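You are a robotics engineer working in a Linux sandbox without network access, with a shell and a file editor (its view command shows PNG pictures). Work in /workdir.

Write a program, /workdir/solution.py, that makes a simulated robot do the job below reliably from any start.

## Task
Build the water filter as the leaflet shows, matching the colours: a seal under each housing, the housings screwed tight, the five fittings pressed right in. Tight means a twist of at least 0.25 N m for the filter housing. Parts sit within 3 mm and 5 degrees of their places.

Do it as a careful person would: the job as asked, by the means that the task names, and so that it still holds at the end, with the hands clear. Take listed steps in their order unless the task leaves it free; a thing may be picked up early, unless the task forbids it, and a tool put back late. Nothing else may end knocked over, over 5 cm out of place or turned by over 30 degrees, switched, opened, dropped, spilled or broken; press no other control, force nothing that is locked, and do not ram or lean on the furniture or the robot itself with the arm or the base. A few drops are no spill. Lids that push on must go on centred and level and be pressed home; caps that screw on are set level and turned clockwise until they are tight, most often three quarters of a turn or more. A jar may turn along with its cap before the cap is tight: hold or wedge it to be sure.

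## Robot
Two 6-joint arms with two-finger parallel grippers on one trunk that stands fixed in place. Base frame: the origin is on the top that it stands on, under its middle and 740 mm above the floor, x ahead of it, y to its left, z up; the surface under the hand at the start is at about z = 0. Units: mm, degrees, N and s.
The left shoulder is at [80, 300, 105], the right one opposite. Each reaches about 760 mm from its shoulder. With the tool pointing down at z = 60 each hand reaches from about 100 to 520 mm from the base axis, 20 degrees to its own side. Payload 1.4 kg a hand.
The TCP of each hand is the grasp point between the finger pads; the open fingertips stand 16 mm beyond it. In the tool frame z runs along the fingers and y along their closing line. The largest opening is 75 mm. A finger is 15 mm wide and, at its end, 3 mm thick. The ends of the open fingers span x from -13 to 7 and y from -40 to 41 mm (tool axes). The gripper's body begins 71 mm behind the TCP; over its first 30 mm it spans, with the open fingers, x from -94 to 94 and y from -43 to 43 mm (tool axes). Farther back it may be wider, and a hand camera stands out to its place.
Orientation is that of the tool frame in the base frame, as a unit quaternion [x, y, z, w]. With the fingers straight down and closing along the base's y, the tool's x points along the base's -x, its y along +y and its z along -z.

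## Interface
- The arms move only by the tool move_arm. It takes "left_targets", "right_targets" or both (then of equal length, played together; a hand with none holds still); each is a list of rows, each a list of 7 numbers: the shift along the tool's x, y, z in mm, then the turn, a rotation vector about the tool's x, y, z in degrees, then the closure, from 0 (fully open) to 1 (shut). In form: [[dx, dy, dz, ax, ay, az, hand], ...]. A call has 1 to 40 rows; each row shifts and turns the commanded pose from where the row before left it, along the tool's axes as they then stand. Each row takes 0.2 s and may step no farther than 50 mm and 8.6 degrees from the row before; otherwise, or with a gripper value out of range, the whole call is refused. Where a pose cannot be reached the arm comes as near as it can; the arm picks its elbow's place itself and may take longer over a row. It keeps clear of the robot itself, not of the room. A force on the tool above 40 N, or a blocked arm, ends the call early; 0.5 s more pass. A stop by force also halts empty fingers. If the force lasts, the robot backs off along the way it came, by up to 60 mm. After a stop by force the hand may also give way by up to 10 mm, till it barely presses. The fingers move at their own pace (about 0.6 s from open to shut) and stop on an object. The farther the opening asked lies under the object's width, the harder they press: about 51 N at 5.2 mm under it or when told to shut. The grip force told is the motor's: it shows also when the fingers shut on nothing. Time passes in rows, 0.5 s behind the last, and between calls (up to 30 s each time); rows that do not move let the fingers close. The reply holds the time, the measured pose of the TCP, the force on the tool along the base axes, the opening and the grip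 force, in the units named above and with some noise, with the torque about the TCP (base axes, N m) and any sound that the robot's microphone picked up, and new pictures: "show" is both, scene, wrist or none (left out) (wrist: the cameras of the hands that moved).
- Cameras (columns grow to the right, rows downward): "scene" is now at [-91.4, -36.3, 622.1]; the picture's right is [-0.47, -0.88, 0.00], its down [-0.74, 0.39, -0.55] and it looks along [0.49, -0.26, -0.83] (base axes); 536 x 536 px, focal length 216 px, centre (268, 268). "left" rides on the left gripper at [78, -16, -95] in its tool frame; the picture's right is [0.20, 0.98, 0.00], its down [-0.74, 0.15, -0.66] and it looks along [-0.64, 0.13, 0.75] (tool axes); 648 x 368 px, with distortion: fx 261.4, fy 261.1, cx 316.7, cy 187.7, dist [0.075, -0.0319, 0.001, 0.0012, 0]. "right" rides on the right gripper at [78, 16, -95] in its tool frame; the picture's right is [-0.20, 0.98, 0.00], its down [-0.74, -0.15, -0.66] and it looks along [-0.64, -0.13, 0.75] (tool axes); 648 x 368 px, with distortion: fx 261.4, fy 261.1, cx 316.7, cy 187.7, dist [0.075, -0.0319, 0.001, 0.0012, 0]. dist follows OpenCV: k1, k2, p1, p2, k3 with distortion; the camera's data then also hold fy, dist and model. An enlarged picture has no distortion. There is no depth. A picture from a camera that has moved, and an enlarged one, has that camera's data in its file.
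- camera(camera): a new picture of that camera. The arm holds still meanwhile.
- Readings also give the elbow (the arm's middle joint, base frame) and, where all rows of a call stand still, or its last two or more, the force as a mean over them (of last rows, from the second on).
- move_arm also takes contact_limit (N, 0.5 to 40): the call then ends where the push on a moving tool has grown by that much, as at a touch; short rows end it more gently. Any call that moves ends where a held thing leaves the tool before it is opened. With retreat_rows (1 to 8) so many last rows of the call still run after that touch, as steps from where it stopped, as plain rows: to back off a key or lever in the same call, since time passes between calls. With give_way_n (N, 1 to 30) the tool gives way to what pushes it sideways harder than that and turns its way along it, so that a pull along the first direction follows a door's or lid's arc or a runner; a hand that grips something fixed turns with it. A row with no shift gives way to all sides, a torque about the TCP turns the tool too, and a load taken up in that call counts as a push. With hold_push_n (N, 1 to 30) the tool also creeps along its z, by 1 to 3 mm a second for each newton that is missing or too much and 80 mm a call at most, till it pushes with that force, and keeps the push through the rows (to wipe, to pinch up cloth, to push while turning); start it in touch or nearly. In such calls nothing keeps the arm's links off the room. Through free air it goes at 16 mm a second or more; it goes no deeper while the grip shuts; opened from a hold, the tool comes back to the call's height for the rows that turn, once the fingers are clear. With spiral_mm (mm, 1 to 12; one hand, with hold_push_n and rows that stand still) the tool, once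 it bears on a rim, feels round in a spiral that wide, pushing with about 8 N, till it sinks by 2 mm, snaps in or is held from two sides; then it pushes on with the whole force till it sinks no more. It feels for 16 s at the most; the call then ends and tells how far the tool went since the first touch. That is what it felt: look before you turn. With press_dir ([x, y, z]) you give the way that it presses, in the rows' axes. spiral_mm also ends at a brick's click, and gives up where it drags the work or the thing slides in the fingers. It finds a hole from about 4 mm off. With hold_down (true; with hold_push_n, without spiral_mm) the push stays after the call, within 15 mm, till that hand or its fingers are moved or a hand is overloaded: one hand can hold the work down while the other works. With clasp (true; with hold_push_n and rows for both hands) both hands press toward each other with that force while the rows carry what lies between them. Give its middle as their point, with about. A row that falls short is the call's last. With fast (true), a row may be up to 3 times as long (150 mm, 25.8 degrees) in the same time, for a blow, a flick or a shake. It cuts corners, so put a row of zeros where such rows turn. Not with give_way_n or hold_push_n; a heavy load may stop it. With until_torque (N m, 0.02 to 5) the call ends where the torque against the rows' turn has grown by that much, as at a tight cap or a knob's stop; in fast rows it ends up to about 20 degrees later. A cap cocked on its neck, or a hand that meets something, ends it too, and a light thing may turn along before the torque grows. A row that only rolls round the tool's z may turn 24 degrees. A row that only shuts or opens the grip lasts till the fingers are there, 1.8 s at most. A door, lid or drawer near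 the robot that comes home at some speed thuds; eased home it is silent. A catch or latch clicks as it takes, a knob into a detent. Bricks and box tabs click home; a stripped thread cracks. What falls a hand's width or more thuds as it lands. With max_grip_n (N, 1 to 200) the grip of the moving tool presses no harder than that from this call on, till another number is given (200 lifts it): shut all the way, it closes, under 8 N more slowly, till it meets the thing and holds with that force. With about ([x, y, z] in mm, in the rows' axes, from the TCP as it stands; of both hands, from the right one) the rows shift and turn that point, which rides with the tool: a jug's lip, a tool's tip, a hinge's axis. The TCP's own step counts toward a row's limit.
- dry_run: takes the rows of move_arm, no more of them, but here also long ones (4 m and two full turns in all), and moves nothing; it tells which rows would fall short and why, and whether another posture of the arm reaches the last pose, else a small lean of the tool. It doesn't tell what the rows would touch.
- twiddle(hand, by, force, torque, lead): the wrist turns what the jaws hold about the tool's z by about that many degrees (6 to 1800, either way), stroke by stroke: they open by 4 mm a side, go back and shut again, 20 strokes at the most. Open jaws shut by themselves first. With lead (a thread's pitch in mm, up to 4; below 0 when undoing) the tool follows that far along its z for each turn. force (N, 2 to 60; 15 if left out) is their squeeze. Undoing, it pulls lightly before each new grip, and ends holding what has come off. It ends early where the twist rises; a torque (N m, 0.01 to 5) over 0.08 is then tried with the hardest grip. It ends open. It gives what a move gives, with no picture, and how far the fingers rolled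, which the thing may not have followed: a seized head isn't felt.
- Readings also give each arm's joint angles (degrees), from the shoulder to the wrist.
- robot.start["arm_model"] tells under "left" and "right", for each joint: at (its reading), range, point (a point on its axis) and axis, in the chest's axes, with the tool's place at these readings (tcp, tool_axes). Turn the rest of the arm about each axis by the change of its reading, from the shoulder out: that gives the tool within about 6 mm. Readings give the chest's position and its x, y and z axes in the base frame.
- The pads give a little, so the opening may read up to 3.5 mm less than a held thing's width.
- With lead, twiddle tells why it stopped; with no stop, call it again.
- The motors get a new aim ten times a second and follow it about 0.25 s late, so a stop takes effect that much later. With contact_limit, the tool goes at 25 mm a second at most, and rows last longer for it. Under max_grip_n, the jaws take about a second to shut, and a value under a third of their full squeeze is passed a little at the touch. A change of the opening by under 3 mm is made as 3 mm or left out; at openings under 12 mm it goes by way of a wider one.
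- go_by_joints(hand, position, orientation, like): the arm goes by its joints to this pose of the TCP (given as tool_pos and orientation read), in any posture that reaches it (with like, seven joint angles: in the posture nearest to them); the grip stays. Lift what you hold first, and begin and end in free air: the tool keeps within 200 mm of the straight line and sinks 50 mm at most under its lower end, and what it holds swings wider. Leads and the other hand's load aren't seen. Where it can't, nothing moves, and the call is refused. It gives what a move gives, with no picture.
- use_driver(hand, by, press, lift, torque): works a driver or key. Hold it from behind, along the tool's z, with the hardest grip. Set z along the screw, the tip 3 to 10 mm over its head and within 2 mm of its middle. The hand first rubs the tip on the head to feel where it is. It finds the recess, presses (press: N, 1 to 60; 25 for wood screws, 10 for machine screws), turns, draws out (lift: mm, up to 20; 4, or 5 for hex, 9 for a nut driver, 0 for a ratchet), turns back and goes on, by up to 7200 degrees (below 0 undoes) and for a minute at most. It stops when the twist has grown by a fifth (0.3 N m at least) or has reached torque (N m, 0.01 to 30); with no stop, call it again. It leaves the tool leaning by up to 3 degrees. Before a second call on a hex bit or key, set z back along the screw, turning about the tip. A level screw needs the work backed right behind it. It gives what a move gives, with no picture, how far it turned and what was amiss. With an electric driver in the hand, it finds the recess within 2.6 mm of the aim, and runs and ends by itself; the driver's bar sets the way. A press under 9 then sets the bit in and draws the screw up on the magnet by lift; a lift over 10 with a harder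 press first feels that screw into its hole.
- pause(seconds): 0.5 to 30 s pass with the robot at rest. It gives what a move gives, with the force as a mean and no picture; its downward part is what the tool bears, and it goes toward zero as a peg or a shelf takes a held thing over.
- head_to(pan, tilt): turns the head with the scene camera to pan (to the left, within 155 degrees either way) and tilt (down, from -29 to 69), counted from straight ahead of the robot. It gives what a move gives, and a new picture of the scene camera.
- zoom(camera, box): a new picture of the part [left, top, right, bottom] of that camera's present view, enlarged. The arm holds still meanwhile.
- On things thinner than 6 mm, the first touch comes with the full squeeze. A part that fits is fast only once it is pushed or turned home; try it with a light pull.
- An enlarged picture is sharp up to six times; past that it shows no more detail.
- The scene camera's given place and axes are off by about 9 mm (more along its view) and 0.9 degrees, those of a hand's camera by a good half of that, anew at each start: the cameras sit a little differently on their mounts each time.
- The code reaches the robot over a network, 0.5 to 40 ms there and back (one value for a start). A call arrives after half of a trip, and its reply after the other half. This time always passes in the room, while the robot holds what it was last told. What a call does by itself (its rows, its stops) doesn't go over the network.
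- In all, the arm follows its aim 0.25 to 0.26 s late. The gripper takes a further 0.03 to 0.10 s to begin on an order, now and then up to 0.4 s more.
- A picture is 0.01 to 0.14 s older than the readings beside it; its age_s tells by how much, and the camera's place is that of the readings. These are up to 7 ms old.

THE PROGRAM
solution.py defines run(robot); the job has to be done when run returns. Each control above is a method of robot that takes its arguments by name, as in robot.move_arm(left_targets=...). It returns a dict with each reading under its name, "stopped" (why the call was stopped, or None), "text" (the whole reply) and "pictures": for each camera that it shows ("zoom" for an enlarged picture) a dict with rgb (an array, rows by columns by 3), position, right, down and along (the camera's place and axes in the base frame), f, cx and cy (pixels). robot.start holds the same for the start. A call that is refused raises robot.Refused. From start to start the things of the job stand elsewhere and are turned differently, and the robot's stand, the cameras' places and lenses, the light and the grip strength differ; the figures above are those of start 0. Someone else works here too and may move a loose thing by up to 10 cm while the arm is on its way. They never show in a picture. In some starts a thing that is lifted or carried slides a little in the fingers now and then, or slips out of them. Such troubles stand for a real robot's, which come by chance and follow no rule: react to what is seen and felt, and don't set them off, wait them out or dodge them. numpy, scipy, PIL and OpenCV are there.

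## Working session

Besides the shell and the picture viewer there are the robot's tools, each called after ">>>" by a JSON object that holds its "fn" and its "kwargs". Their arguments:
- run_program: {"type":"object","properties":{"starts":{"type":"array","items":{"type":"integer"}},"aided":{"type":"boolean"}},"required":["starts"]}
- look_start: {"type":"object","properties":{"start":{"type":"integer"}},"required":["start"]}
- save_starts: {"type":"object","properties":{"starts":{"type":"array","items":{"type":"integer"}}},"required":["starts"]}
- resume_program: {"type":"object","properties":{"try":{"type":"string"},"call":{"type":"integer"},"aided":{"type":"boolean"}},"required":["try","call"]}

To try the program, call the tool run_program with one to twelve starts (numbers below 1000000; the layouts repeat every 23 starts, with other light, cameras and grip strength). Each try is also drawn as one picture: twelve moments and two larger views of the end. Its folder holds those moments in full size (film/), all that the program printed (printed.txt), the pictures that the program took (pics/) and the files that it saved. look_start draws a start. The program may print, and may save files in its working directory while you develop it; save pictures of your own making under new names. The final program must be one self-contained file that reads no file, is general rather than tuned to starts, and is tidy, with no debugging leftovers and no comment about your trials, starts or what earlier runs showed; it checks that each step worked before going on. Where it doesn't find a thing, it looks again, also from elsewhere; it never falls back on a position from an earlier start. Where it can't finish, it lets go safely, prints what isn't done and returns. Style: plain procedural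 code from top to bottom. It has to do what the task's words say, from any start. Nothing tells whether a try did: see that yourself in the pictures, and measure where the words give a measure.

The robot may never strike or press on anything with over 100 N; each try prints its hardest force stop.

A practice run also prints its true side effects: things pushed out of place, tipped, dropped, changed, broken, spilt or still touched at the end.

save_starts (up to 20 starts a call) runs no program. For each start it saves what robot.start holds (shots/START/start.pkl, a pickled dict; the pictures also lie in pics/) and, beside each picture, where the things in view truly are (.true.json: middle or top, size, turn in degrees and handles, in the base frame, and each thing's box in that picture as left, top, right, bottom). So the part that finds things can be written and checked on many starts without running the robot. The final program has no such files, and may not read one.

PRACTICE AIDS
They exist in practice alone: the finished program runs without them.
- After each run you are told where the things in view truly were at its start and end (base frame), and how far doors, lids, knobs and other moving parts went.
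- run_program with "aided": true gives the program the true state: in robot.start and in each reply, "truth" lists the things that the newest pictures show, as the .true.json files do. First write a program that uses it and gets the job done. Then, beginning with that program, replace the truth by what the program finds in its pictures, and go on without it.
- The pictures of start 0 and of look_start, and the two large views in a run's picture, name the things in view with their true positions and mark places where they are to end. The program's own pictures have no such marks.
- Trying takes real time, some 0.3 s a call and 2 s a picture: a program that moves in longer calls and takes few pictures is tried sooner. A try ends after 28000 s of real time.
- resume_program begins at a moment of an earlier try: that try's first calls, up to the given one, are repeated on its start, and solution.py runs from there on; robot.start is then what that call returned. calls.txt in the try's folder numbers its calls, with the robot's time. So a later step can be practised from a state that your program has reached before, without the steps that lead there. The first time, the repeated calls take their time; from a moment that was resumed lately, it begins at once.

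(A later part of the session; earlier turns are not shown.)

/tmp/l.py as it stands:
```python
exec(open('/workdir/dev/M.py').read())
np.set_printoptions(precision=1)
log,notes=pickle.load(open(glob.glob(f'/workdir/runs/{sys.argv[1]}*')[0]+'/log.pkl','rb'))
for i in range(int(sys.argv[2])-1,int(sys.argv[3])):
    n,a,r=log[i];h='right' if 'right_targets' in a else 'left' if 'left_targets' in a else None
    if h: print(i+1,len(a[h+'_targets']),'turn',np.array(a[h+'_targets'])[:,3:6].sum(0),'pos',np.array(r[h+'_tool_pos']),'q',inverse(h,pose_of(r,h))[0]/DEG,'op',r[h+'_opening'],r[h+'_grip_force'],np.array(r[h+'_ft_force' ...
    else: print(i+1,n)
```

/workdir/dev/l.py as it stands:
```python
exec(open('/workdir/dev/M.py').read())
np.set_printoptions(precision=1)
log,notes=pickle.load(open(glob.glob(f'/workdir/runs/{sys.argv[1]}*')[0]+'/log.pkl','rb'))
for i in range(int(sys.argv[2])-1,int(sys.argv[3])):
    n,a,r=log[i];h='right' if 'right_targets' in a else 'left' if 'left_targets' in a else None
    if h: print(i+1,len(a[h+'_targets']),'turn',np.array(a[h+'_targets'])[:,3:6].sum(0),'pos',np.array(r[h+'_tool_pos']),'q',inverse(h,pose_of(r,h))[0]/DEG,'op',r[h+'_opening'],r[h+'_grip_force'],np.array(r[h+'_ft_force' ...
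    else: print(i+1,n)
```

>>> {"fn": "run_program", "kwargs": {"starts": [7,14,22,15,18,9]}}

```text
start 7: the program ran to its end; ended at 313 s after 165 calls; force stops 0; side effects: none; picture: runs/029_start7/film.png
truly, at the start (base frame, mm): filter base middle [290.0, -123.0, 27.0], turned -89.0 degrees; seal ring middle [468.0, 9.0, 19.0], turned 90.0 degrees; sediment cartridge middle [151.0, -32.0, 48.0], turned -78.0 degrees; seal ring middle [468.0, -78.0, 19.0], turned 90.0 degrees; carbon cartridge middle [89.0, -5.0, 48.0], turned 149.0 degrees; seal ring middle [469.0, -165.0, 19.0], turned 90.0 degrees; resin cartridge middle [330.0, 87.0, 48.0], turned 114.0 degrees; filter housing middle [154.0, 157.0, 28.0], turned 16.0 degrees; filter housing middle [292.0, 187.0, 28.0], turned 175.0 degrees; filter housing middle [425.0, 132.0, 28.0], turned -90.0 degrees; inlet elbow middle [486.0, -290.0, 8.0], turned -68.0 degrees; pressure gauge middle [532.0, -360.0, 19.0], turned -109.0 degrees; drain bung middle [126.0, -217.0, 11.0], turned 13.0 degrees; tap knob middle [311.0, -418.0, 15.0], turned -7.0 degrees; swan spout middle [232.0, -358.0, 75.0], turned -92.0 degrees; pilot nozzle middle [398.0, 300.0, 38.0], turned 90.0 degrees
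truly, at the end (base frame, mm): filter base middle [290.0, -123.0, 27.0], turned -89.0 degrees; seal ring middle [320.0, -122.0, 33.0], turned 7.0 degrees; sediment cartridge middle [151.0, -32.0, 48.0], turned -78.0 degrees; seal ring middle [522.0, -413.0, 3.0], turned 63.0 degrees; carbon cartridge middle [89.0, -5.0, 48.0], turned 149.0 degrees; seal ring middle [319.0, -36.0, 33.0], turned 116.0 degrees; resin cartridge middle [330.0, 87.0, 48.0], turned 114.0 degrees; filter housing middle [154.0, 157.0, 28.0], turned 16.0 degrees; filter housing middle [292.0, 187.0, 28.0], turned 175.0 degrees; filter housing middle [425.0, 132.0, 28.0], turned -90.0 degrees; inlet elbow middle [486.0, -290.0, 8.0], turned -68.0 degrees; pressure gauge middle [556.0, -346.0, 17.0], turned -60.0 degrees; drain bung middle [126.0, -217.0, 11.0], turned 13.0 degrees; tap knob middle [311.0, -418.0, 15.0], turned -7.0 degrees; swan spout middle [232.0, -358.0, 75.0], turned -92.0 degrees
Setback: the seal did not come along
Setback: the right arm was stopped in row 8 (right hand): the held thing left the tool
Setback: the seal has slipped out
Setback: the seal cannot be reached
Setback: the seal cannot be reached
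Setback: the seal cannot be reached
Not done: the seal at the orange seat
Not done: the yellow at the yellow seat
Not done: the black at the black seat
Not done: the orange at the orange seat
Not done: the housing at the yellow seat
Not done: the housing at the black seat
Not done: the housing at the orange seat
Not done: the bung at the red seat
Not done: the gauge at the black seat
Not done: the elbow at the blue seat
Not done: the spout at the chrome seat
Not done: the knob at the green seat
 calls 165 cpu 47

start 14: the program ran to its end; ended at 1237 s after 606 calls; force stops 0; side effects: none; picture: runs/029_start14/film.png
truly, at the start (base frame, mm): filter base middle [303.0, -120.0, 27.0], turned -88.0 degrees; seal ring middle [449.0, -57.0, 19.0], turned 92.0 degrees; sediment cartridge middle [511.0, 216.0, 48.0], turned -23.0 degrees; seal ring middle [452.0, -144.0, 19.0], turned 92.0 degrees; carbon cartridge middle [398.0, 120.0, 48.0], turned 88.0 degrees; seal ring middle [454.0, -231.0, 19.0], turned 92.0 degrees; resin cartridge middle [101.0, 124.0, 48.0], turned -78.0 degrees; filter housing middle [262.0, 88.0, 28.0], turned -35.0 degrees; filter housing middle [285.0, 179.0, 28.0], turned 174.0 degrees; filter housing middle [492.0, 95.0, 28.0], turned 89.0 degrees; inlet elbow middle [167.0, -295.0, 8.0], turned 179.0 degrees; pressure gauge middle [147.0, -42.0, 19.0], turned 142.0 degrees; drain bung middle [149.0, -208.0, 11.0], turned 130.0 degrees; tap knob middle [238.0, -311.0, 15.0], turned -7.0 degrees; swan spout middle [270.0, -362.0, 75.0], turned -96.0 degrees; pilot nozzle middle [398.0, 300.0, 38.0], turned 90.0 degrees
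truly, at the end (base frame, mm): filter base middle [303.0, -120.0, 27.0], turned -88.0 degrees; seal ring middle [336.0, -205.0, 33.0], turned -114.0 degrees; sediment cartridge middle [330.0, -31.0, 78.0], turned 87.0 degrees; seal ring middle [329.0, -32.0, 32.0], turned -37.0 degrees; carbon cartridge middle [333.0, -119.0, 78.0], turned 70.0 degrees; resin cartridge middle [336.0, -206.0, 78.0], turned -16.0 degrees; filter housing middle [333.0, -119.0, 88.0], turned 116.0 degrees; filter housing middle [160.0, 128.0, 53.0], turned -28.0 degrees; filter housing middle [330.0, -32.0, 88.0], turned 59.0 degrees; inlet elbow middle [167.0, -295.0, 8.0], turned 179.0 degrees; pressure gauge middle [147.0, -42.0, 19.0], turned 142.0 degrees; drain bung middle [149.0, -208.0, 11.0], turned 130.0 degrees; tap knob middle [238.0, -311.0, 15.0], turned -7.0 degrees; swan spout middle [270.0, -362.0, 75.0], turned -96.0 degrees
Setback: the right arm was stopped in row 1 (right hand): the held thing left the tool
Setback: the right arm was stopped in row 2 (right hand): the held thing left the tool
Setback: the right arm was stopped in row 1 (right hand): the held thing left the tool
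Setback: the seal did not come along
Setback: the right arm was stopped in row 1 (right hand): the held thing left the tool
Setback: the right arm was stopped in row 3 (right hand): the held thing left the tool
Not done: the housing at the orange seat
Not done: the bung at the red seat
Not done: the gauge at the black seat
Not done: the elbow at the blue seat
Not done: the spout at the chrome seat
Not done: the knob at the green seat
 calls 606 cpu 121

start 22: the program ran to its end; ended at 2372 s after 1111 calls; force stops 0; side effects: wf bung is still touched; picture: runs/029_start22/film.png
truly, at the start (base frame, mm): filter base middle [293.0, -115.0, 27.0], turned -90.0 degrees; seal ring middle [426.0, -28.0, 19.0], turned 90.0 degrees; sediment cartridge middle [138.0, -73.0, 48.0], turned 131.0 degrees; seal ring middle [426.0, -115.0, 19.0], turned 90.0 degrees; carbon cartridge middle [512.0, 23.0, 48.0], turned 30.0 degrees; seal ring middle [426.0, -202.0, 19.0], turned 90.0 degrees; resin cartridge middle [273.0, 86.0, 48.0], turned -132.0 degrees; filter housing middle [144.0, 61.0, 28.0], turned -22.0 degrees; filter housing middle [362.0, 106.0, 28.0], turned 146.0 degrees; filter housing middle [475.0, 154.0, 28.0], turned 40.0 degrees; inlet elbow middle [499.0, -261.0, 8.0], turned -90.0 degrees; pressure gauge middle [609.0, -357.0, 19.0], turned -109.0 degrees; drain bung middle [494.0, -111.0, 11.0], turned -88.0 degrees; tap knob middle [413.0, -408.0, 15.0], turned -66.0 degrees; swan spout middle [258.0, -360.0, 75.0], turned -90.0 degrees; pilot nozzle middle [398.0, 300.0, 38.0], turned 90.0 degrees
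truly, at the end (base frame, mm): filter base middle [277.0, -115.0, 27.0], turned -87.0 degrees; seal ring middle [307.0, -113.0, 32.0], turned -103.0 degrees; sediment cartridge middle [302.0, -27.0, 78.0], turned 92.0 degrees; seal ring middle [310.0, -201.0, 32.0], turned 26.0 degrees; carbon cartridge middle [307.0, -114.0, 78.0], turned 27.0 degrees; seal ring middle [302.0, -27.0, 32.0], turned 39.0 degrees; resin cartridge middle [311.0, -201.0, 78.0], turned -44.0 degrees; filter housing middle [306.0, -114.0, 88.0], turned 178.0 degrees; filter housing middle [302.0, -27.0, 88.0], turned 56.0 degrees; filter housing middle [311.0, -201.0, 88.0], turned -77.0 degrees; inlet elbow middle [499.0, -261.0, 8.0], turned -90.0 degrees; pressure gauge middle [609.0, -357.0, 19.0], turned -109.0 degrees; drain bung middle [316.0, 301.0, 521.0], turned 170.0 degrees; tap knob middle [413.0, -408.0, 15.0], turned -66.0 degrees; swan spout middle [258.0, -360.0, 75.0], turned -90.0 degrees
Setback: the right arm was stopped in row 1 (right hand): the held thing left the tool
Setback: no seal is to be found
Setback: no seal is to be found
Setback: no seal is to be found
Setback: there is no clear way
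Setback: no seal is to be found
Not done: the bung at the red seat
Not done: the gauge at the black seat
Not done: the elbow at the blue seat
Not done: the spout at the chrome seat
Not done: the knob at the green seat
 calls 1111 cpu 194

start 15: the program ran to its end; ended at 3106 s after 936 calls; force stops 0; side effects: none; picture: runs/029_start15/film.png
truly, at the start (base frame, mm): filter base middle [293.0, -115.0, 27.0], turned -90.0 degrees; seal ring middle [428.0, -34.0, 19.0], turned 87.0 degrees; sediment cartridge middle [165.0, 54.0, 48.0], turned -97.0 degrees; seal ring middle [423.0, -120.0, 19.0], turned 87.0 degrees; carbon cartridge middle [105.0, -11.0, 48.0], turned -17.0 degrees; seal ring middle [417.0, -207.0, 19.0], turned 87.0 degrees; resin cartridge middle [122.0, -114.0, 48.0], turned -163.0 degrees; filter housing middle [261.0, 174.0, 28.0], turned 69.0 degrees; filter housing middle [373.0, 93.0, 28.0], turned -178.0 degrees; filter housing middle [489.0, 183.0, 28.0], turned -109.0 degrees; inlet elbow middle [176.0, -297.0, 8.0], turned -154.0 degrees; pressure gauge middle [441.0, -373.0, 27.0], turned 10.0 degrees; drain bung middle [185.0, -122.0, 11.0], turned -10.0 degrees; tap knob middle [502.0, -257.0, 15.0], turned -71.0 degrees; swan spout middle [231.0, -377.0, 75.0], turned -89.0 degrees; pilot nozzle middle [398.0, 300.0, 38.0], turned 90.0 degrees
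truly, at the end (base frame, mm): filter base middle [293.0, -115.0, 27.0], turned -90.0 degrees; seal ring middle [303.0, -272.0, 18.0], turned -71.0 degrees; sediment cartridge middle [165.0, 54.0, 48.0], turned -97.0 degrees; seal ring middle [324.0, -28.0, 33.0], turned 116.0 degrees; carbon cartridge middle [105.0, -11.0, 48.0], turned -17.0 degrees; seal ring middle [323.0, -116.0, 33.0], turned 10.0 degrees; resin cartridge middle [122.0, -114.0, 48.0], turned -163.0 degrees; filter housing middle [261.0, 174.0, 28.0], turned 69.0 degrees; filter housing middle [373.0, 93.0, 28.0], turned -178.0 degrees; filter housing middle [489.0, 183.0, 28.0], turned -109.0 degrees; inlet elbow middle [176.0, -297.0, 8.0], turned -154.0 degrees; pressure gauge middle [441.0, -373.0, 27.0], turned 10.0 degrees; drain bung middle [185.0, -122.0, 11.0], turned -10.0 degrees; tap knob middle [502.0, -257.0, 15.0], turned -71.0 degrees; swan spout middle [231.0, -377.0, 75.0], turned -89.0 degrees
Setback: the right arm was stopped in row 1 (right hand): the held thing left the tool
Setback: the right arm was stopped in row 1 (right hand): the held thing left the tool
Setback: the right arm was stopped in row 1 (right hand): the held thing left the tool
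Setback: the seal has slipped out
Setback: the seal has to be brought in anew
Setback: no seal is to be found
Not done: the seal at the orange seat
Not done: the yellow at the yellow seat
Not done: the black at the black seat
Not done: the orange at the orange seat
Not done: the housing at the yellow seat
Not done: the housing at the black seat
Not done: the housing at the orange seat
Not done: the bung at the red seat
Not done: the gauge at the black seat
Not done: the elbow at the blue seat
Not done: the spout at the chrome seat
Not done: the knob at the green seat
 calls 936 cpu 849

start 18: the program ran to its end; ended at 993 s after 375 calls; force stops 0; side effects: wf seal0 is still touched; picture: runs/029_start18/film.png
truly, at the start (base frame, mm): filter base middle [302.0, -126.0, 27.0], turned -92.0 degrees; seal ring middle [428.0, 12.0, 19.0], turned 92.0 degrees; sediment cartridge middle [160.0, 182.0, 48.0], turned -54.0 degrees; seal ring middle [431.0, -75.0, 19.0], turned 92.0 degrees; carbon cartridge middle [158.0, -59.0, 48.0], turned 118.0 degrees; seal ring middle [434.0, -162.0, 19.0], turned 92.0 degrees; resin cartridge middle [158.0, -141.0, 48.0], turned 61.0 degrees; filter housing middle [157.0, 98.0, 28.0], turned -3.0 degrees; filter housing middle [331.0, 147.0, 28.0], turned 8.0 degrees; filter housing middle [471.0, 137.0, 28.0], turned 54.0 degrees; inlet elbow middle [388.0, -415.0, 8.0], turned 110.0 degrees; pressure gauge middle [503.0, -76.0, 19.0], turned -76.0 degrees; drain bung middle [217.0, -320.0, 11.0], turned -127.0 degrees; swan spout middle [296.0, -357.0, 75.0], turned -92.0 degrees; pilot nozzle middle [398.0, 300.0, 38.0], turned 90.0 degrees; flame probe middle [398.0, 258.0, 38.0], turned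 90.0 degrees
truly, at the end (base frame, mm): filter base middle [302.0, -126.0, 27.0], turned -92.0 degrees; seal ring middle [300.0, 330.0, 515.0], turned 118.0 degrees; sediment cartridge middle [160.0, 182.0, 48.0], turned -54.0 degrees; seal ring middle [331.0, -127.0, 33.0], turned -72.0 degrees; carbon cartridge middle [158.0, -59.0, 48.0], turned 118.0 degrees; seal ring middle [335.0, -41.0, 33.0], turned 144.0 degrees; resin cartridge middle [158.0, -141.0, 48.0], turned 61.0 degrees; filter housing middle [61.0, 105.0, 28.0], turned -102.0 degrees; filter housing middle [331.0, 147.0, 28.0], turned 8.0 degrees; filter housing middle [471.0, 137.0, 28.0], turned 54.0 degrees; inlet elbow middle [388.0, -415.0, 8.0], turned 110.0 degrees; pressure gauge middle [503.0, -76.0, 19.0], turned -76.0 degrees; drain bung middle [217.0, -320.0, 11.0], turned -127.0 degrees; tap knob middle [246.0, -429.0, 22.0], turned 180.0 degrees; swan spout middle [296.0, -357.0, 75.0], turned -92.0 degrees
Setback: the right arm was stopped in row 5 (right hand): the held thing left the tool
Setback: the seal has slipped out
Setback: the seal does not sit right
Setback: the right arm was stopped in row 1 (right hand): the held thing left the tool
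Setback: no seal is to be found
Setback: the seal has slipped out
Not done: the seal at the orange seat
Not done: the yellow at the yellow seat
Not done: the black at the black seat
Not done: the orange at the orange seat
Not done: the housing at the yellow seat
Not done: the housing at the black seat
Not done: the housing at the orange seat
Not done: the bung at the red seat
Not done: the gauge at the black seat
Not done: the elbow at the blue seat
Not done: the spout at the chrome seat
Not done: the knob at the green seat
 calls 375 cpu 113

start 9: the program ran to its end; ended at 480 s after 263 calls; force stops 0; side effects: none; picture: runs/029_start9/film.png
truly, at the start (base frame, mm): filter base middle [293.0, -165.0, 27.0], turned -90.0 degrees; seal ring middle [426.0, -78.0, 19.0], turned 90.0 degrees; sediment cartridge middle [502.0, 168.0, 48.0], turned 16.0 degrees; seal ring middle [426.0, -165.0, 19.0], turned 90.0 degrees; carbon cartridge middle [478.0, 18.0, 48.0], turned -82.0 degrees; seal ring middle [426.0, -252.0, 19.0], turned 90.0 degrees; resin cartridge middle [135.0, -63.0, 48.0], turned 61.0 degrees; filter housing middle [246.0, 99.0, 28.0], turned 23.0 degrees; filter housing middle [412.0, 10.0, 28.0], turned 90.0 degrees; filter housing middle [428.0, 109.0, 53.0], turned 100.0 degrees; inlet elbow middle [207.0, -339.0, 8.0], turned -61.0 degrees; pressure gauge middle [493.0, -314.0, 19.0], turned -64.0 degrees; drain bung middle [514.0, -150.0, 11.0], turned -80.0 degrees; tap knob middle [505.0, -236.0, 15.0], turned 68.0 degrees; swan spout middle [276.0, -427.0, 75.0], turned -99.0 degrees; spark plug middle [398.0, 292.0, 38.0], turned 90.0 degrees
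truly, at the end (base frame, mm): filter base middle [293.0, -165.0, 27.0], turned -90.0 degrees; seal ring middle [323.0, -253.0, 33.0], turned 79.0 degrees; sediment cartridge middle [323.0, -79.0, 78.0], turned -19.0 degrees; seal ring middle [323.0, -165.0, 33.0], turned 10.0 degrees; carbon cartridge middle [323.0, -165.0, 78.0], turned -100.0 degrees; seal ring middle [322.0, -78.0, 33.0], turned 26.0 degrees; resin cartridge middle [146.0, -63.0, 48.0], turned 55.0 degrees; filter housing middle [246.0, 99.0, 28.0], turned 23.0 degrees; filter housing middle [398.0, 14.0, 28.0], turned 179.0 degrees; filter housing middle [428.0, 109.0, 53.0], turned 100.0 degrees; inlet elbow middle [207.0, -339.0, 8.0], turned -61.0 degrees; pressure gauge middle [493.0, -314.0, 19.0], turned -64.0 degrees; drain bung middle [514.0, -150.0, 11.0], turned -80.0 degrees; tap knob middle [505.0, -236.0, 15.0], turned 68.0 degrees; swan spout middle [276.0, -427.0, 75.0], turned -99.0 degrees
Setback: the right arm was stopped in row 1 (right hand): the held thing left the tool
Setback: the right arm was stopped in row 2 (right hand): the held thing left the tool
Setback: the right arm was stopped in row 1 (right hand): the held thing left the tool
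Setback: there is no clear way
Setback: there is no clear way
Setback: there is no clear way
Not done: the orange at the orange seat
Not done: the housing at the yellow seat
Not done: the housing at the black seat
Not done: the housing at the orange seat
Not done: the bung at the red seat
Not done: the gauge at the black seat
Not done: the elbow at the blue seat
Not done: the spout at the chrome seat
Not done: the knob at the green seat
 calls 263 cpu 53
```

```bash
cd /workdir && for s in 7 14 22 15 18 9; do echo "--- $s"; awk '/^PLAN .* (yellow|black|orange) /{exit} {print}' runs/029_start$s/trace.txt | sed -n '/prepared/,$p' | grep -E '^PLAN|  at [0-9]+ \[.*\] \[|  grip|STOP|Setback|measured|MISS' | sed -e 's/the right arm was stopped//' -e 's/ \[ *0 *0 -28\]//' | grep -v 'no seal\|cannot be\|clear way' | cut -c1-88 | head -24; done
```

```text
--- 7
PLAN 57 seal -0.0 right [ 468.3 -164.1   18.2]   [-0.  0. -1.] [  0. -26.  18.]
  at 62 [ 0.8 -0.3 -0.8] [0.4 0.1 1. ]
  grip 64 4.5 4.7 [ 0.7 -0.5  3.1] [ 0.4 -1.8  4.9]
  MISS 76 next [0.8 0.  0. ]
  MISS 82 next [0.8 0.2 0. ]
  MISS 87 next [ 1.  -1.2  0. ]
  MISS 92 next [ 1.2 -0.8  0. ]
  measured 95 0.62 base 0.54 [   0.8   -0.1    0.5   -0.5    0.4 -148.1]
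PLAN 96 seal -0.0 right [466.4 -76.8  18.5]   [-0.  0. -1.] [  0. -26.  18.]
  at 100 [-0.9 -1.5 -0.1] [ 0.8 -0.9  1.2]
  grip 102 5.5 4.7 [-0.9 -1.2  3.9] [ 0.4 -0.2  4.6]
Setback: the seal did not come along
STOP 124  [ 0.  -0.3 -0.6] [ 33.5  28.2  29.5  14.8 -32.3 -81.7]
Setback:  in row 8 (right hand): the held thing left the tool
PLAN 129 seal 0.7 right [465.9  10.4  18.5]   [-0.  0. -1.] [  0. -26.  18.]
  at 136 [ 1.4 -0.1 -2. ] [1.7 1.2 0.4]
  grip 138 5.2 4.7 [-0.3  1.   3.6] [0.7 0.1 0. ]
Setback: the seal has slipped out
  measured 146 0.81 base 0.64 [  0.1  -1.4   1.2  -0.1   0.  152.4]
PLAN 153 seal 85.0 right [ 516.  -410.4    2.5]   [-0.5  0.  -0.9] [  2.8 -26.   20.8]
Setback: giving up on the seal
--- 14
PLAN 46 seal -0.0 right [ 445.3 -145.6   18.4]   [-0.  0. -1.] [  0. -26.  18.]
  at 52 [-0.2  1.4 -1.1] [ 0.1 -0.1  4.1]
  grip 54 5.4 4.7 [-0.8 -1.8 -0.5] [0.2 2.2 8.1]
  MISS 64 next [0.8 0.2 0. ]
  MISS 69 next [-0.5  0.8  0. ]
  MISS 74 next [ 0.5 -1.8  0. ]
  MISS 82 next [-0.5 -1.5  0. ]
  measured 85 0.67 base 0.72 [-0.4 -0.8  0.3 -0.1 -0.3 36. ]
PLAN 86 seal -0.0 right [443.7 -58.7  18.4]   [-0.  0. -1.] [  0. -26.  18.]
  at 90 [ 0.9  0.6 -1. ] [-0.6  0.1  1.3]
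STOP 92  [-3.  -2.9 -0.1] [ 0.7  1.8  1.6 -1.   1.3 -0.1]
Setback:  in row 1 (right hand): the held thing left the tool
STOP 93  [ 2.3  2.7 -0.2] [-0.2 -0.9 -9.8 11.  -2.9  1.5]
Setback:  in row 2 (right hand): the held thing left the tool
PLAN 94 seal -0.0 right [ 446.9 -232.8   18.5]   [-0.  0. -1.] [  0. -26.  18.]
  at 101 [-0.2 -0.3 -0.3] [-1.7  0.3  2.6]
  grip 103 5.4 4.7 [-1.  -2.1  0.2] [-3.6 -0.6  4.2]
  MISS 112 next [-0.5 -0.2  0. ]
  MISS 118 next [-0.5  0.8  0. ]
  MISS 125 next [-0.8  0.   0. ]
  MISS 130 next [ 1.  -0.5  0. ]
  measured 133 0.73 base 0.67 [-0.3  0.7  0.5  0.  -0.6 -3.3]
PLAN 134 seal 2.0 right [442.7 -59.4  18.7]   [-0.  0. -1.] [  0. -26.  18.]
  at 140 [ 1.2 -1.  -0.4] [1.1 1.2 2.1]
--- 22
PLAN 47 seal -0.0 right [ 419.5 -207.2   18.2]   [-0.  0. -1.] [  0. -26.  18.]
  at 53 [-0.6 -0.4 -0.6] [-2.3  0.   0.3]
  grip 55 5.4 4.7 [-2.1 -0.7  1.5] [2.4 1.8 3.7]
  MISS 67 next [-0.2  0.8  0. ]
  MISS 72 next [0.2 0.5 0. ]
  MISS 78 next [-0.8 -0.2  0. ]
  MISS 86 next [-1.  -0.2  0. ]
  measured 89 0.72 base 0.78 [-0.8 -0.5  1.4 -0.1 -0.2 31. ]
PLAN 90 seal -0.0 right [ 418.4 -119.7   18.5]   [-0.  0. -1.] [  0. -26.  18.]
  at 98 [ 0.  -1.8  0.6] [0.3 1.4 2.6]
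STOP 100  [ 3.2  1.7 -0.2] [ 0.3  0.6  0.9 -1.1  0.2  0.3]
Setback:  in row 1 (right hand): the held thing left the tool
PLAN 103 seal -0.0 right [419.3 -33.   18.4]   [-0.  0. -1.] [  0. -26.  18.]
  at 108 [ 0.8  0.6 -0.9] [-0.4  0.1  1.5]
  grip 110 5.6 4.7 [-0.5 -1.6  2. ] [-0.4  0.1  5.8]
  MISS 120 next [ 0.5 -0.5  0. ]
  MISS 125 next [1. 1. 0.]
  MISS 131 next [-0.8  1.2  0. ]
  MISS 137 next [0.  2.2 0. ]
  measured 140 0.76 base 0.61 [-0.9  0.8  0.7 -0.3 -0.8 13.8]
PLAN 141 seal 2.0 right [ 417.7 -119.8   18.4]   [-0.  0. -1.] [  0. -26.  18.]
PLAN 154 seal -0.0 right [ 423.  -131.    18.2]   [-0.  0. -1.] [  0. -26.  18.]
PLAN 167 seal -0.0 right [ 420.2 -130.8   18.4]   [-0.  0. -1.] [  0. -26.  18.]
PLAN 255 seal -0.0 right [ 424.5 -131.2   19.2]   [-0.  0. -1.] [  0. -26.  18.]
--- 15
PLAN 68 seal -0.0 right [ 432.1 -125.3   18.1]   [-0.  0. -1.] [  0. -26.  18.]
  at 74 [ 0.3 -0.1 -0. ] [-0.5  1.   1.7]
STOP 76  [0.4 0.  0.5] [-0.4  1.7  1.3 -1.4  1.4 -0.5]
Setback:  in row 1 (right hand): the held thing left the tool
PLAN 79 seal -0.0 right [ 424.6 -211.9   18.5]   [-0.  0. -1.] [  0. -26.  18.]
  at 84 [-0.3  1.2 -2. ] [ 0.  -0.6  1.3]
STOP 86  [ 0.3 -0.3 -0.2] [-0.5  1.7  1.1 -2.  -0.3  0.2]
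Setback:  in row 1 (right hand): the held thing left the tool
PLAN 89 seal -0.0 right [436.4 -38.2  18.5]   [-0.  0. -1.] [  0. -26.  18.]
  at 94 [-0.5 -0.6 -1.5] [0.8 0.8 1.4]
STOP 96  [ 0.5  0.2 -0.3] [-0.5  1.9  1.1  0.1  1.3 -0. ]
Setback:  in row 1 (right hand): the held thing left the tool
PLAN 99 seal 0.5 left [433.  -37.6  17.2]   [-0.  0. -1.] [ 0. 26. 18.]
PLAN 123 seal 2.0 right [ 429.2 -126.2   17.4]   [-0.  0. -1.] [  0. -26.  18.]
  at 129 [-0.1  0.7  0.4] [-3.2 -1.9  0.7]
  grip 131 5.7 4.7 [-0.7 -1.8  1.1] [1.6 1.  6.3]
Setback: the seal has slipped out
Setback: the seal has to be brought in anew
  MISS 149 next [-0.8 -0.8  0. ]
  MISS 154 next [-1.  -0.2  0. ]
  MISS 159 next [-0.8  0.   0. ]
  MISS 164 next [ 0.8 -1.   0. ]
  measured 167 0.69 base 0.59 [   0.4    0.3    0.7   -0.2   -0.2 -159.8]
PLAN 168 seal 2.0 right [ 420.6 -211.8   16.9]   [-0.  0. -1.] [  0. -26.  18.]
--- 18
PLAN 70 seal -0.0 right [ 423.9 -174.3   18.5]   [-0.  0. -1.] [  0. -26.  18.]
  at 75 [ 0.   0.1 -1.9] [-0.4  0.4  2.3]
  grip 77 5.2 4.7 [-0.7 -0.9  1.6] [-1.2 -0.8  6.1]
  MISS 87 next [-1.  -0.2  0. ]
  MISS 94 next [-1.   0.5  0. ]
  MISS 99 next [-1.  1.  0.]
  MISS 104 next [ 0.5 -1.5  0. ]
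  measured 107 0.72 base 0.45 [  0.7   0.   -0.8   0.8   0.4 172.9]
PLAN 108 seal -0.0 right [424.  -87.3  18.5]   [-0.  0. -1.] [  0. -26.  18.]
  at 112 [-0.6  0.6 -2.4] [0.  0.5 1.3]
  grip 114 5.5 4.7 [-0.4  0.3  1.4] [-2.3 -2.7  3.9]
  MISS 125 next [0.8 1.  0. ]
  MISS 130 next [-0.8  1.2  0. ]
  MISS 138 next [ 1.2 -0.5  0. ]
  MISS 144 next [0.  2.2 0. ]
  measured 147 0.81 base 0.64 [-1.1 -0.7  1.4  0.  -0.3 10.6]
PLAN 148 seal -0.0 right [424.   -0.1  18.5]   [-0.  0. -1.] [  0. -26.  18.]
  at 153 [-0.2 -1.1 -2.1] [ 0.  -0.2  1.6]
  grip 155 5.2 4.7 [-1.2 -2.1  1.9] [-0.5 -0.3  5.4]
STOP 156  [ 0.2 -0.4  0. ] [ 0.3 -1.  -3.   3.4 -0.5 -0.3]
Setback:  in row 5 (right hand): the held thing left the tool
Setback: the seal has slipped out
  measured 165 0.09 base 0.61 [-0.3  0.5  4.6  0.   0.4 91.9]
  measured 167 0.09 base 0.61 [ 0.1  0.2  6.3  0.  -0.  87.8]
--- 9
PLAN 50 seal -0.0 right [ 419.5 -249.8   18.5]   [-0.  0. -1.] [  0. -26.  18.]
  at 56 [ 0.3  0.1 -0.3] [ 0.3 -0.3  2.6]
  grip 58 5.7 4.7 [-0.  -0.7  0.3] [ 0.1 -0.7  8.6]
  MISS 68 next [0.2 1.  0. ]
  MISS 75 next [1. 1. 0.]
  MISS 80 next [1.5 0.  0. ]
  MISS 85 next [-1.5 -0.5  0. ]
  measured 88 0.69 base 0.73 [-0.8 -0.8  0.4 -0.2 -0.3 31.5]
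PLAN 89 seal -0.0 right [419.5 -75.8  18.4]   [-0.  0. -1.] [ 0. 26. 18.]
  at 93 [-0.7  0.7 -1.4] [ 0.1 -0.7  2.5]
STOP 95  [0.2 0.  0.8] [ 0.1  1.9  1.5 -0.8 -1.2  0.4]
Setback:  in row 1 (right hand): the held thing left the tool
STOP 96  [-2.9 -2.3  1.8] [ 0.6 -5.  -5.   8.1 -3.2  0.5]
Setback:  in row 2 (right hand): the held thing left the tool
PLAN 97 seal -0.0 right [ 418.3 -162.4   18.6]   [-0.  0. -1.] [  0. -26.  18.]
  at 104 [-0.2 -0.7 -2. ] [-0.9  1.   1.8]
  grip 106 5.7 4.7 [ 0.6 -1.3 -0.3] [-0.1 -1.4  6.9]
  MISS 116 next [0.2 1.2 0. ]
  MISS 122 next [1.2 1.  0. ]
  MISS 127 next [1.  0.2 0. ]
  MISS 133 next [-0.2 -0.8  0. ]
  measured 136 0.83 base 0.64 [-0.4 -0.4  0.8  0.  -0.1 14. ]
PLAN 137 seal 2.0 right [418.5 -73.2  18.1]   [-0.  0. -1.] [ 0. 26. 18.]
  at 141 [ 0.5 -0.5 -1.7] [ 0.1 -0.1  2.8]
```

```bash
cd /workdir && for d in runs/01[0-9]_start1 runs/02[0-6]_start1; do echo "$d: $(wc -l < $d/calls.txt) $(grep -c . $d/printed.txt) $(grep -m1 -i -o 'def run.*' $d/solution.py) $(sed -n '/def run/,$p' $d/solution.py | grep -c -i seal)"; done; ls dev; grep -h -i "max_grip\|grip(" runs/01[0-9]_start1/solution.py | sort | uniq -c | sort -rn | head -20
```

```text
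runs/011_start1: 48 23 def run(robot): 0
runs/012_start1: 88 64 def run(robot): 2
runs/013_start1: 86 14 def run(robot): 3
runs/014_start1: 83 24 def run(robot): 4
runs/015_start1: 118 27 def run(robot): 4
runs/016_start1: 64 18 def run(robot): 5
runs/017_start1: 122 36 def run(robot): 5
runs/018_start1: 105 57 def run(robot): 6
runs/019_start1: 106 16 def run(robot): 0
runs/020_start1: 131 31 def run(robot): 0
runs/021_start1: 146 15 def run(robot): 0
runs/022_start1: 197 54 def run(robot): 0
runs/023_start1: 143 41 def run(robot): 0
runs/024_start1: 120 5 def run(robot): 0
runs/025_start1: 141 26 def run(robot): 0
runs/026_start1: 162 19 def run(robot): 0
L.py
M.py
armfit.py
ba.py
base0.py
crops.py
debug.py
ed.py
fake.py
fitbase.py
fitparts.py
fitparts2.py
fits.py
k0.py
kin0.py
l.py
parts0.py
resume.py
stiff.py
surv.pkl
t10.py
t3.py
top.py
truth.py
vis0.py
      9 def grip(hand, opening, **options):
      8     grip(hand, 0, max_grip_n=force)
      8     grip(h,min(w+15,75),max_grip_n=200)
      4     grip(h,min(75,max(arm.opening+spare+3,30)),max_grip_n=200);arm.held=None
      4     grip(h,min(75,max(arm.opening+spare+3,14)),max_grip_n=200);arm.held=None
      2         grip(h,18,max_grip_n=200)
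      1         grip(h,4.7);r=order('pause',seconds=.6);print('GRIP',arm.opening,r[h+'_grip_force'],arm.tool[:3,3]-tool[:3,3],arm.force)
      1             grip(h,o,max_grip_n=f);r=order('pause',seconds=.6);print(o,f,arm.opening,r[h+'_grip_force']);look(h)
      1             grip(h,o,max_grip_n=200);r=order('pause',seconds=.6);print(o,arm.opening,r[h+'_grip_force']);look(h)
      1             grip(h,o);r=order('pause',seconds=.6);print('GRIP',o,arm.opening,r[h+'_grip_force'],arm.tool[:3,3]-tool[:3,3],arm.force);look(h)
      1             grip(h,o);r=order('pause',seconds=.6);print('GRIP',o,arm.opening,r[h+'_grip_force'])
      1             grip(h,73,max_grip_n=200)
      1             grip(h,73)
      1             grip(h,18,max_grip_n=200)
      1             grip(h,0,max_grip_n=force);r=order('pause',seconds=.6);print('GRIP',arm.opening,r[h+'_grip_force'],arm.tool[:3,3]-tool[:3,3],arm.force)
      1             drive(h,line(h,arm.tool,raised(tool,1)),6);grip(h,70,max_grip_n=200);drive(h,line(h,arm.tool,raised(tool,40)),10);resync(h)
      1             drive(h,line(h,arm.tool,raised(tool,0)),6);grip(h,18);drive(h,line(h,arm.tool,backed_off(tool)),10)
      1                 grip(h,o,max_grip_n=f);r=order('pause',seconds=1);print('GRIP',o,f,arm.opening,r[h+'_grip_force'],arm.tool[:3,3])
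```

```bash
cd /workdir && python /tmp/l.py 029_start15 73 77 | cut -c1-200; python /tmp/l.py 029_start15 129 132| cut -c1-200; python /tmp/l.py 029_start9 56 59| cut -c1-200; python /tmp/l.py 029_start9 93 96| cut -c1-200; sed -n '/PLAN 50/,/measured 88/p' runs/029_start9/trace.txt | cut -c1-120; python dev/fits.py 029_start9 50 76
```

```text
73 11 turn [1.  0.2 5.5] pos [ 396.9 -120.4   58.2] q [ 32.7  33.3 -13.2  71.5   0.8 -49.3] op 17.7 0.0 [-0.3  0.5  1.1] [-0.08, 0.03, -0.04]  []
74 10 turn [-0.2 -0.2 -0.1] pos [ 396.7 -120.8   34.9] q [ 32.5  33.9  -8.9  66.4   1.3 -49.4] op 17.7 0.0 [-0.5  1.   1.7] [-0.07, 0.04, -0.03]  []
75 5 turn [-1.1  0.1  0. ] pos [ 396.6 -120.2   33.5] q [ 32.5  34.1  -9.   66.4   1.5 -49.7] op 17.7 0.1 [0.9 2.2 7.2] [-0.03, -0.06, 0.0]  []
76 1 turn [0. 0. 0.] pos [ 397.7 -120.2   34.3] q [ 32.5  33.9  -8.8  66.    1.2 -49.6] op 4.4 47.4 [0.4 0.  0.5] [-0.06, 0.0, -0.03] row 1 (right hand): the held thing left []
77 8 turn [-2.1 -4.7  0.7] pos [ 395.4 -129.8   79. ] q [ 29.6  30.6 -14.3  74.5   5.7 -51.6] op 4.4 46.9 [ 0.8  1.  -2.6] [-0.01, -0.03, -0.06]  []
129 7 turn [-0.2  0.3 -0.1] pos [ 394.8 -118.6   34.5] q [ 30.8  35.  -10.8  66.    2.1 -29.8] op 17.4 0.6 [-3.2 -1.9  0.7] [0.01, -0.06, 0.03]  []
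130 5 turn [-0.7  0.5 -0.9] pos [ 394.8 -118.5   34. ] q [ 30.9  35.1 -10.8  66.    2.2 -30.5] op 17.4 0.0 [-0.6 -0.1  6.6] [-0.06, -0.04, -0.03]  []
131 1 turn [0. 0. 0.] pos [ 397.4 -119.3   33.7] q [ 30.9  35.2 -10.9  65.7   1.5 -30.6] op 5.7 6.6 [1.6 1.  6.3] [-0.08, -0.02, -0.01]  []
132 8 turn [ 1.2 -1.3 -0.1] pos [ 393.9 -120.9   57. ] q [ 30.7  34.8 -15.4  71.9   2.1 -30.7] op 5.7 6.3 [-4.6 -2.1 -2.6] [-0.03, -0.07, 0.06]  []
56 7 turn [ 0.1  0.2 -0.1] pos [ 425.6 -221.9   33.9] q [11.2 32.1 -6.3 61.8 -1.1 11.4] op 17.5 0.1 [ 0.3 -0.3  2.6] [-0.01, 0.06, 0.02]  []
57 5 turn [ 0.3  0.4 -0. ] pos [ 425.5 -222.1   33.3] q [11.2 32.1 -6.1 61.7 -1.1 11.4] op 17.5 0.1 [ 2.2 -0.5  8.5] [-0.08, 0.1, -0.01]  []
58 1 turn [0. 0. 0.] pos [ 425.9 -222.7   33.3] q [11.3 32.3 -6.4 61.9 -1.6 11.5] op 5.7 5.8 [ 0.1 -0.7  8.6] [0.01, 0.05, -0.01]  []
59 8 turn [-0.5 -1.5  0. ] pos [ 424.4 -221.9   54.8] q [ 11.4  31.7 -10.3  67.   -1.5  11.8] op 5.7 4.8 [ 0.1 -0.9 -1.9] [0.0, -0.03, 0.04]  []
93 7 turn [ 0.1  0.1 -0.1] pos [403.  -81.8  36.1] q [26.6 29.6 -2.7 60.5 -0.9 86.9] op 16.7 0.0 [ 0.1 -0.7  2.5] [-0.07, -0.02, -0.01]  []
94 5 turn [ 1.5 -0.8  0.8] pos [402.8 -81.7  35.4] q [26.6 29.6 -2.4 60.3 -0.8 87.1] op 16.7 0.1 [3.2 1.3 9.7] [-0.05, 0.02, -0.01]  []
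95 1 turn [0. 0. 0.] pos [404.5 -80.7  36.7] q [26.4 29.5 -2.5 60.  -0.2 87.1] op 5.7 2.4 [0.2 0.  0.8] [0.02, -0.01, 0.0] row 1 (right hand): the held thing left []
96 7 turn [-1.4 -3.5 -0.4] pos [403.1 -80.2  38. ] q [26.6 29.5 -2.9 60.6 -0.4 87. ] op 4.6 5.3 [-2.9 -2.3  1.8] [0.08, -0.05, 0.08] row 2 (right hand): the held thing left []
PLAN 50 seal -0.0 right [ 419.5 -249.8   18.5]   [-0.  0. -1.] [  0. -26.  18.] [  0   0 -28]
  travel 51 7.2 [ 0.7 -0.8  2.5]
  seen 54 seal 0.89 0.98 [ 417.  -250.8   18.1] [-2.5 -0.9 -0.4] [ 0. -0.  1.]
  at 56 [ 0.3  0.1 -0.3] [ 0.3 -0.3  2.6]
  grip 58 5.7 4.7 [-0.  -0.7  0.3] [ 0.1 -0.7  8.6]
  held 60 0.66 [ 3.1  0.3 -1.1] 2.4
SEAT 60 seal 0.0 30
== 60 held seal cpu 23 t 123
  held 62 0.64 [-0.7 -0.1 -0.3] 0.4
  off 62 base 0.68 [ 0.3 -0.  -0.9] [ 0.  -0.9 30.1] [-0.3  0.2] [2.9 3.3 2.1]
  held 64 0.66 [0.8 0.1 0.8] 1.3
  off 64 base 0.73 [ 0.  -0.2 -0.6] [-0.1 -0.5 22.2] [-0.1  1.3] [-0.3  0.3  0.9]
  held 68 0.69 [0.1 0.2 1.5] 1.6
  off 68 base 0.69 [-0.3  0.5 -0.9] [-0.1 -0.5 16.4] [ 1.6 -0.4] [ 1.4 -0.4  9.1]
  MISS 68 next [0.2 1.  0. ]
  held 70 0.61 [-0.4  0.1  0.8] 0.7
  off 70 base 0.72 [-0.  -0.3 -0.4] [-2.2  2.  19.4] [1.3 0.2] [ 0.2  0.2 -2.5]
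  held 75 0.64 [ 0.8 -0.1  0.3] 0.1
  off 75 base 0.69 [ 0.3 -0.2 -1. ] [-0.1  0.4 15. ] [ 0.1 -0.1] [1.7 0.5 8.1]
  MISS 75 next [1. 1. 0.]
  held 77 0.67 [-0.4 -0.1  0.7] 0.5
  off 77 base 0.68 [-0.2 -0.3 -0.5] [ 0.7  2.2 21.2] [0.1 0.4] [-1.4 -2.2 -0.9]
  held 80 0.64 [-0.2  0.1 -1.3] 1.6
  off 80 base 0.70 [ 0.4 -0.1 -0.7] [-0.3  1.1 15.1] [-0.2 -1.5] [ 0.9 -0.8  8.1]
  MISS 80 next [1.5 0.  0. ]
  held 82 0.65 [ 1.  -0.1  0.9] 1.5
  off 82 base 0.73 [-0.2 -0.7 -0.4] [ 1.8  0.2 21.2] [-0.4  1.4] [-2.5 -3.  -2.2]
  held 85 0.62 [-0.9 -0.1  0.7] 0.5
  off 85 base 0.71 [ 0.3 -0.1 -0.5] [ 0.5 -0.6 13.7] [0.3 0.4] [1.7 0.7 8. ]
  MISS 85 next [-1.5 -0.5  0. ]
  measured 88 0.69 base 0.73 [-0.8 -0.8  0.4 -0.2 -0.3 31.5]
```

View /tmp/a.png

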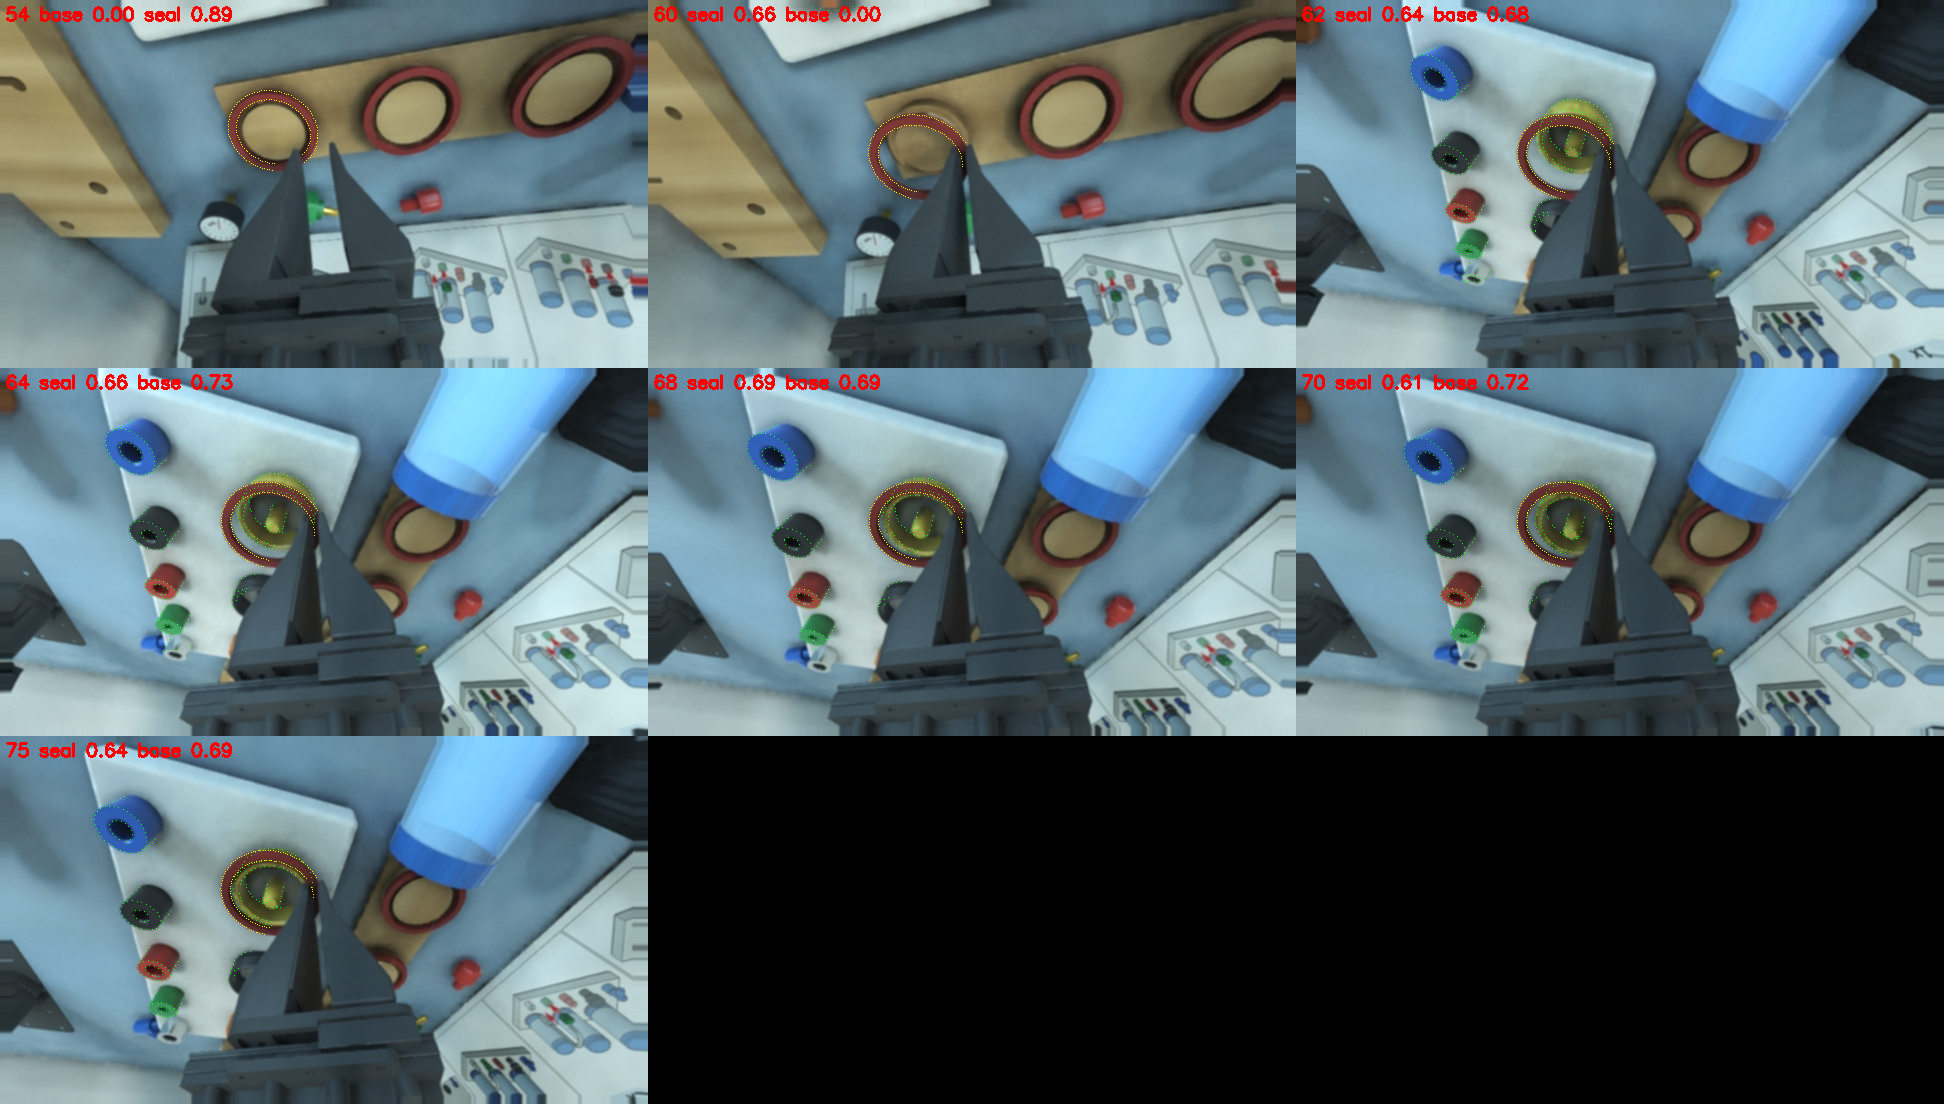

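```bash
cd /workdir && for d in 013 014 015 016 017; do echo "--- $d"; sed -n '/def run/,$p' runs/${d}_start1/solution.py | grep -E "for .* in|GRIP" | cut -c1-170 | tail -4; grep -E "GRIP|^[0-9]|STOP" runs/${d}_start1/printed.txt | cut -c1-110 | head -14; done
```

```text
--- 013
        for h,a in now.arms.items():
        t=[t for t in now.things if t.kind=='seal'][0];t.pose[2,3]=16;seat=seat_for('seal','yellow')
        for o,f in[(62,200),(57,200),(54,200),(64,200),(0,1),(64,200),(56,200)]:
        for o in (53,50,46):
62 200 61.9 0.1
57 200 57.6 2.6
54 200 56.9 16.4
64 200 63.8 0.1
0 1 51.8 4.1
64 200 63.8 0.0
56 200 55.9 0.3
55.9
53 52.8 0.1
50 49.9 0.1
46 45.8 0.1
--- 014
        for h,a in now.arms.items():
        for t,col,o in zip([t for t in now.things if t.kind=='seal'],NECKS,(56,54.5,53)):
            grip(h,o);r=order('pause',seconds=.6);print('GRIP',o,arm.opening,r[h+'_grip_force'])
GRIP 56 56.6 3.8
STOP 58 stopped in row 3 (right hand): the held thing left the tool; the commanded pose is now the measured on
GRIP 54.5 56.9 14.4
STOP 69 stopped in row 4 (right hand): the held thing left the tool; the commanded pose is now the measured on
GRIP 53 56.6 20.3
STOP 80 stopped in row 3 (right hand): the held thing left the tool; the commanded pose is now the measured on
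--- 015
        for t,col,seq in zip([t for t in now.things if t.kind=='seal'],NECKS,([(55,200)],[(50,200),(55,200)],[(55,2)])):
            for o,f in seq:
                grip(h,o,max_grip_n=f);r=order('pause',seconds=1);print('GRIP',o,f,arm.opening,r[h+'_grip_force'],arm.tool[:3,3])
            for z in (3,8,28):
GRIP 55 200 55.2 1.3 [ 424.91 -119.08   23.8 ]
STOP 59 stopped in row 2 (right hand): the held thing left the tool; the commanded pose is now the measured on
GRIP 50 200 51.1 5.9 [425.59 -32.74  23.09]
GRIP 55 200 55.9 5.5 [425.39 -32.64  22.79]
STOP 84 stopped in row 3 (right hand): the held thing left the tool; the commanded pose is now the measured on
GRIP 55 2 55.0 0.0 [ 424.7  -208.68   21.48]
--- 016
        for h,a in now.arms.items():
        Gs=[shift(0,a,3.5)@turn(1,np.pi+l*DEG)@shift(0,0,-14.5) for a in (26,-26) for l in (0,)]
        for t,col,force in zip([t for t in now.things if t.kind=='seal'],NECKS,(200,15,200)):
            grip(h,0,max_grip_n=force);r=order('pause',seconds=.6);print('GRIP',arm.opening,r[h+'_grip_force'],arm.tool[:3,3]-tool[:3,3],arm.force)
GRIP 0.0 39.0 [-1.44  2.89  3.67] [2.2 0.9 1.3]
--- 017
        Gs=[shift(0,a,3.5)@turn(1,np.pi+l*DEG)@shift(0,0,-14.5) for a in (26,-26) for l in (0,)]
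        t=[t for t in now.things if t.kind=='seal'][0]
        for o,down in ((5,12),(4,12),(3,12),(1.5,12),(0,20)):
            grip(h,o);r=order('pause',seconds=.6);print('GRIP',o,arm.opening,r[h+'_grip_force'],arm.tool[:3,3]-tool[:3,3],arm.force);look(h)
GRIP 5 5.0 3.9 [-2.33  1.19 -1.73] [ 0.8 -1.   5.1]
GRIP 4 3.8 0.3 [11.68  0.48  6.58] [0.  1.1 8.3]
GRIP 3 3.6 0.3 [-2.25  0.24 -3.85] [1.5 0.2 6.6]
GRIP 1.5 1.0 0.1 [-2.37 -2.78 -1.89] [2.5 0.9 7.3]
GRIP 0 0.0 38.7 [-2.38 -0.69 -1.6 ] [ 1.4  0.5 10. ]
```

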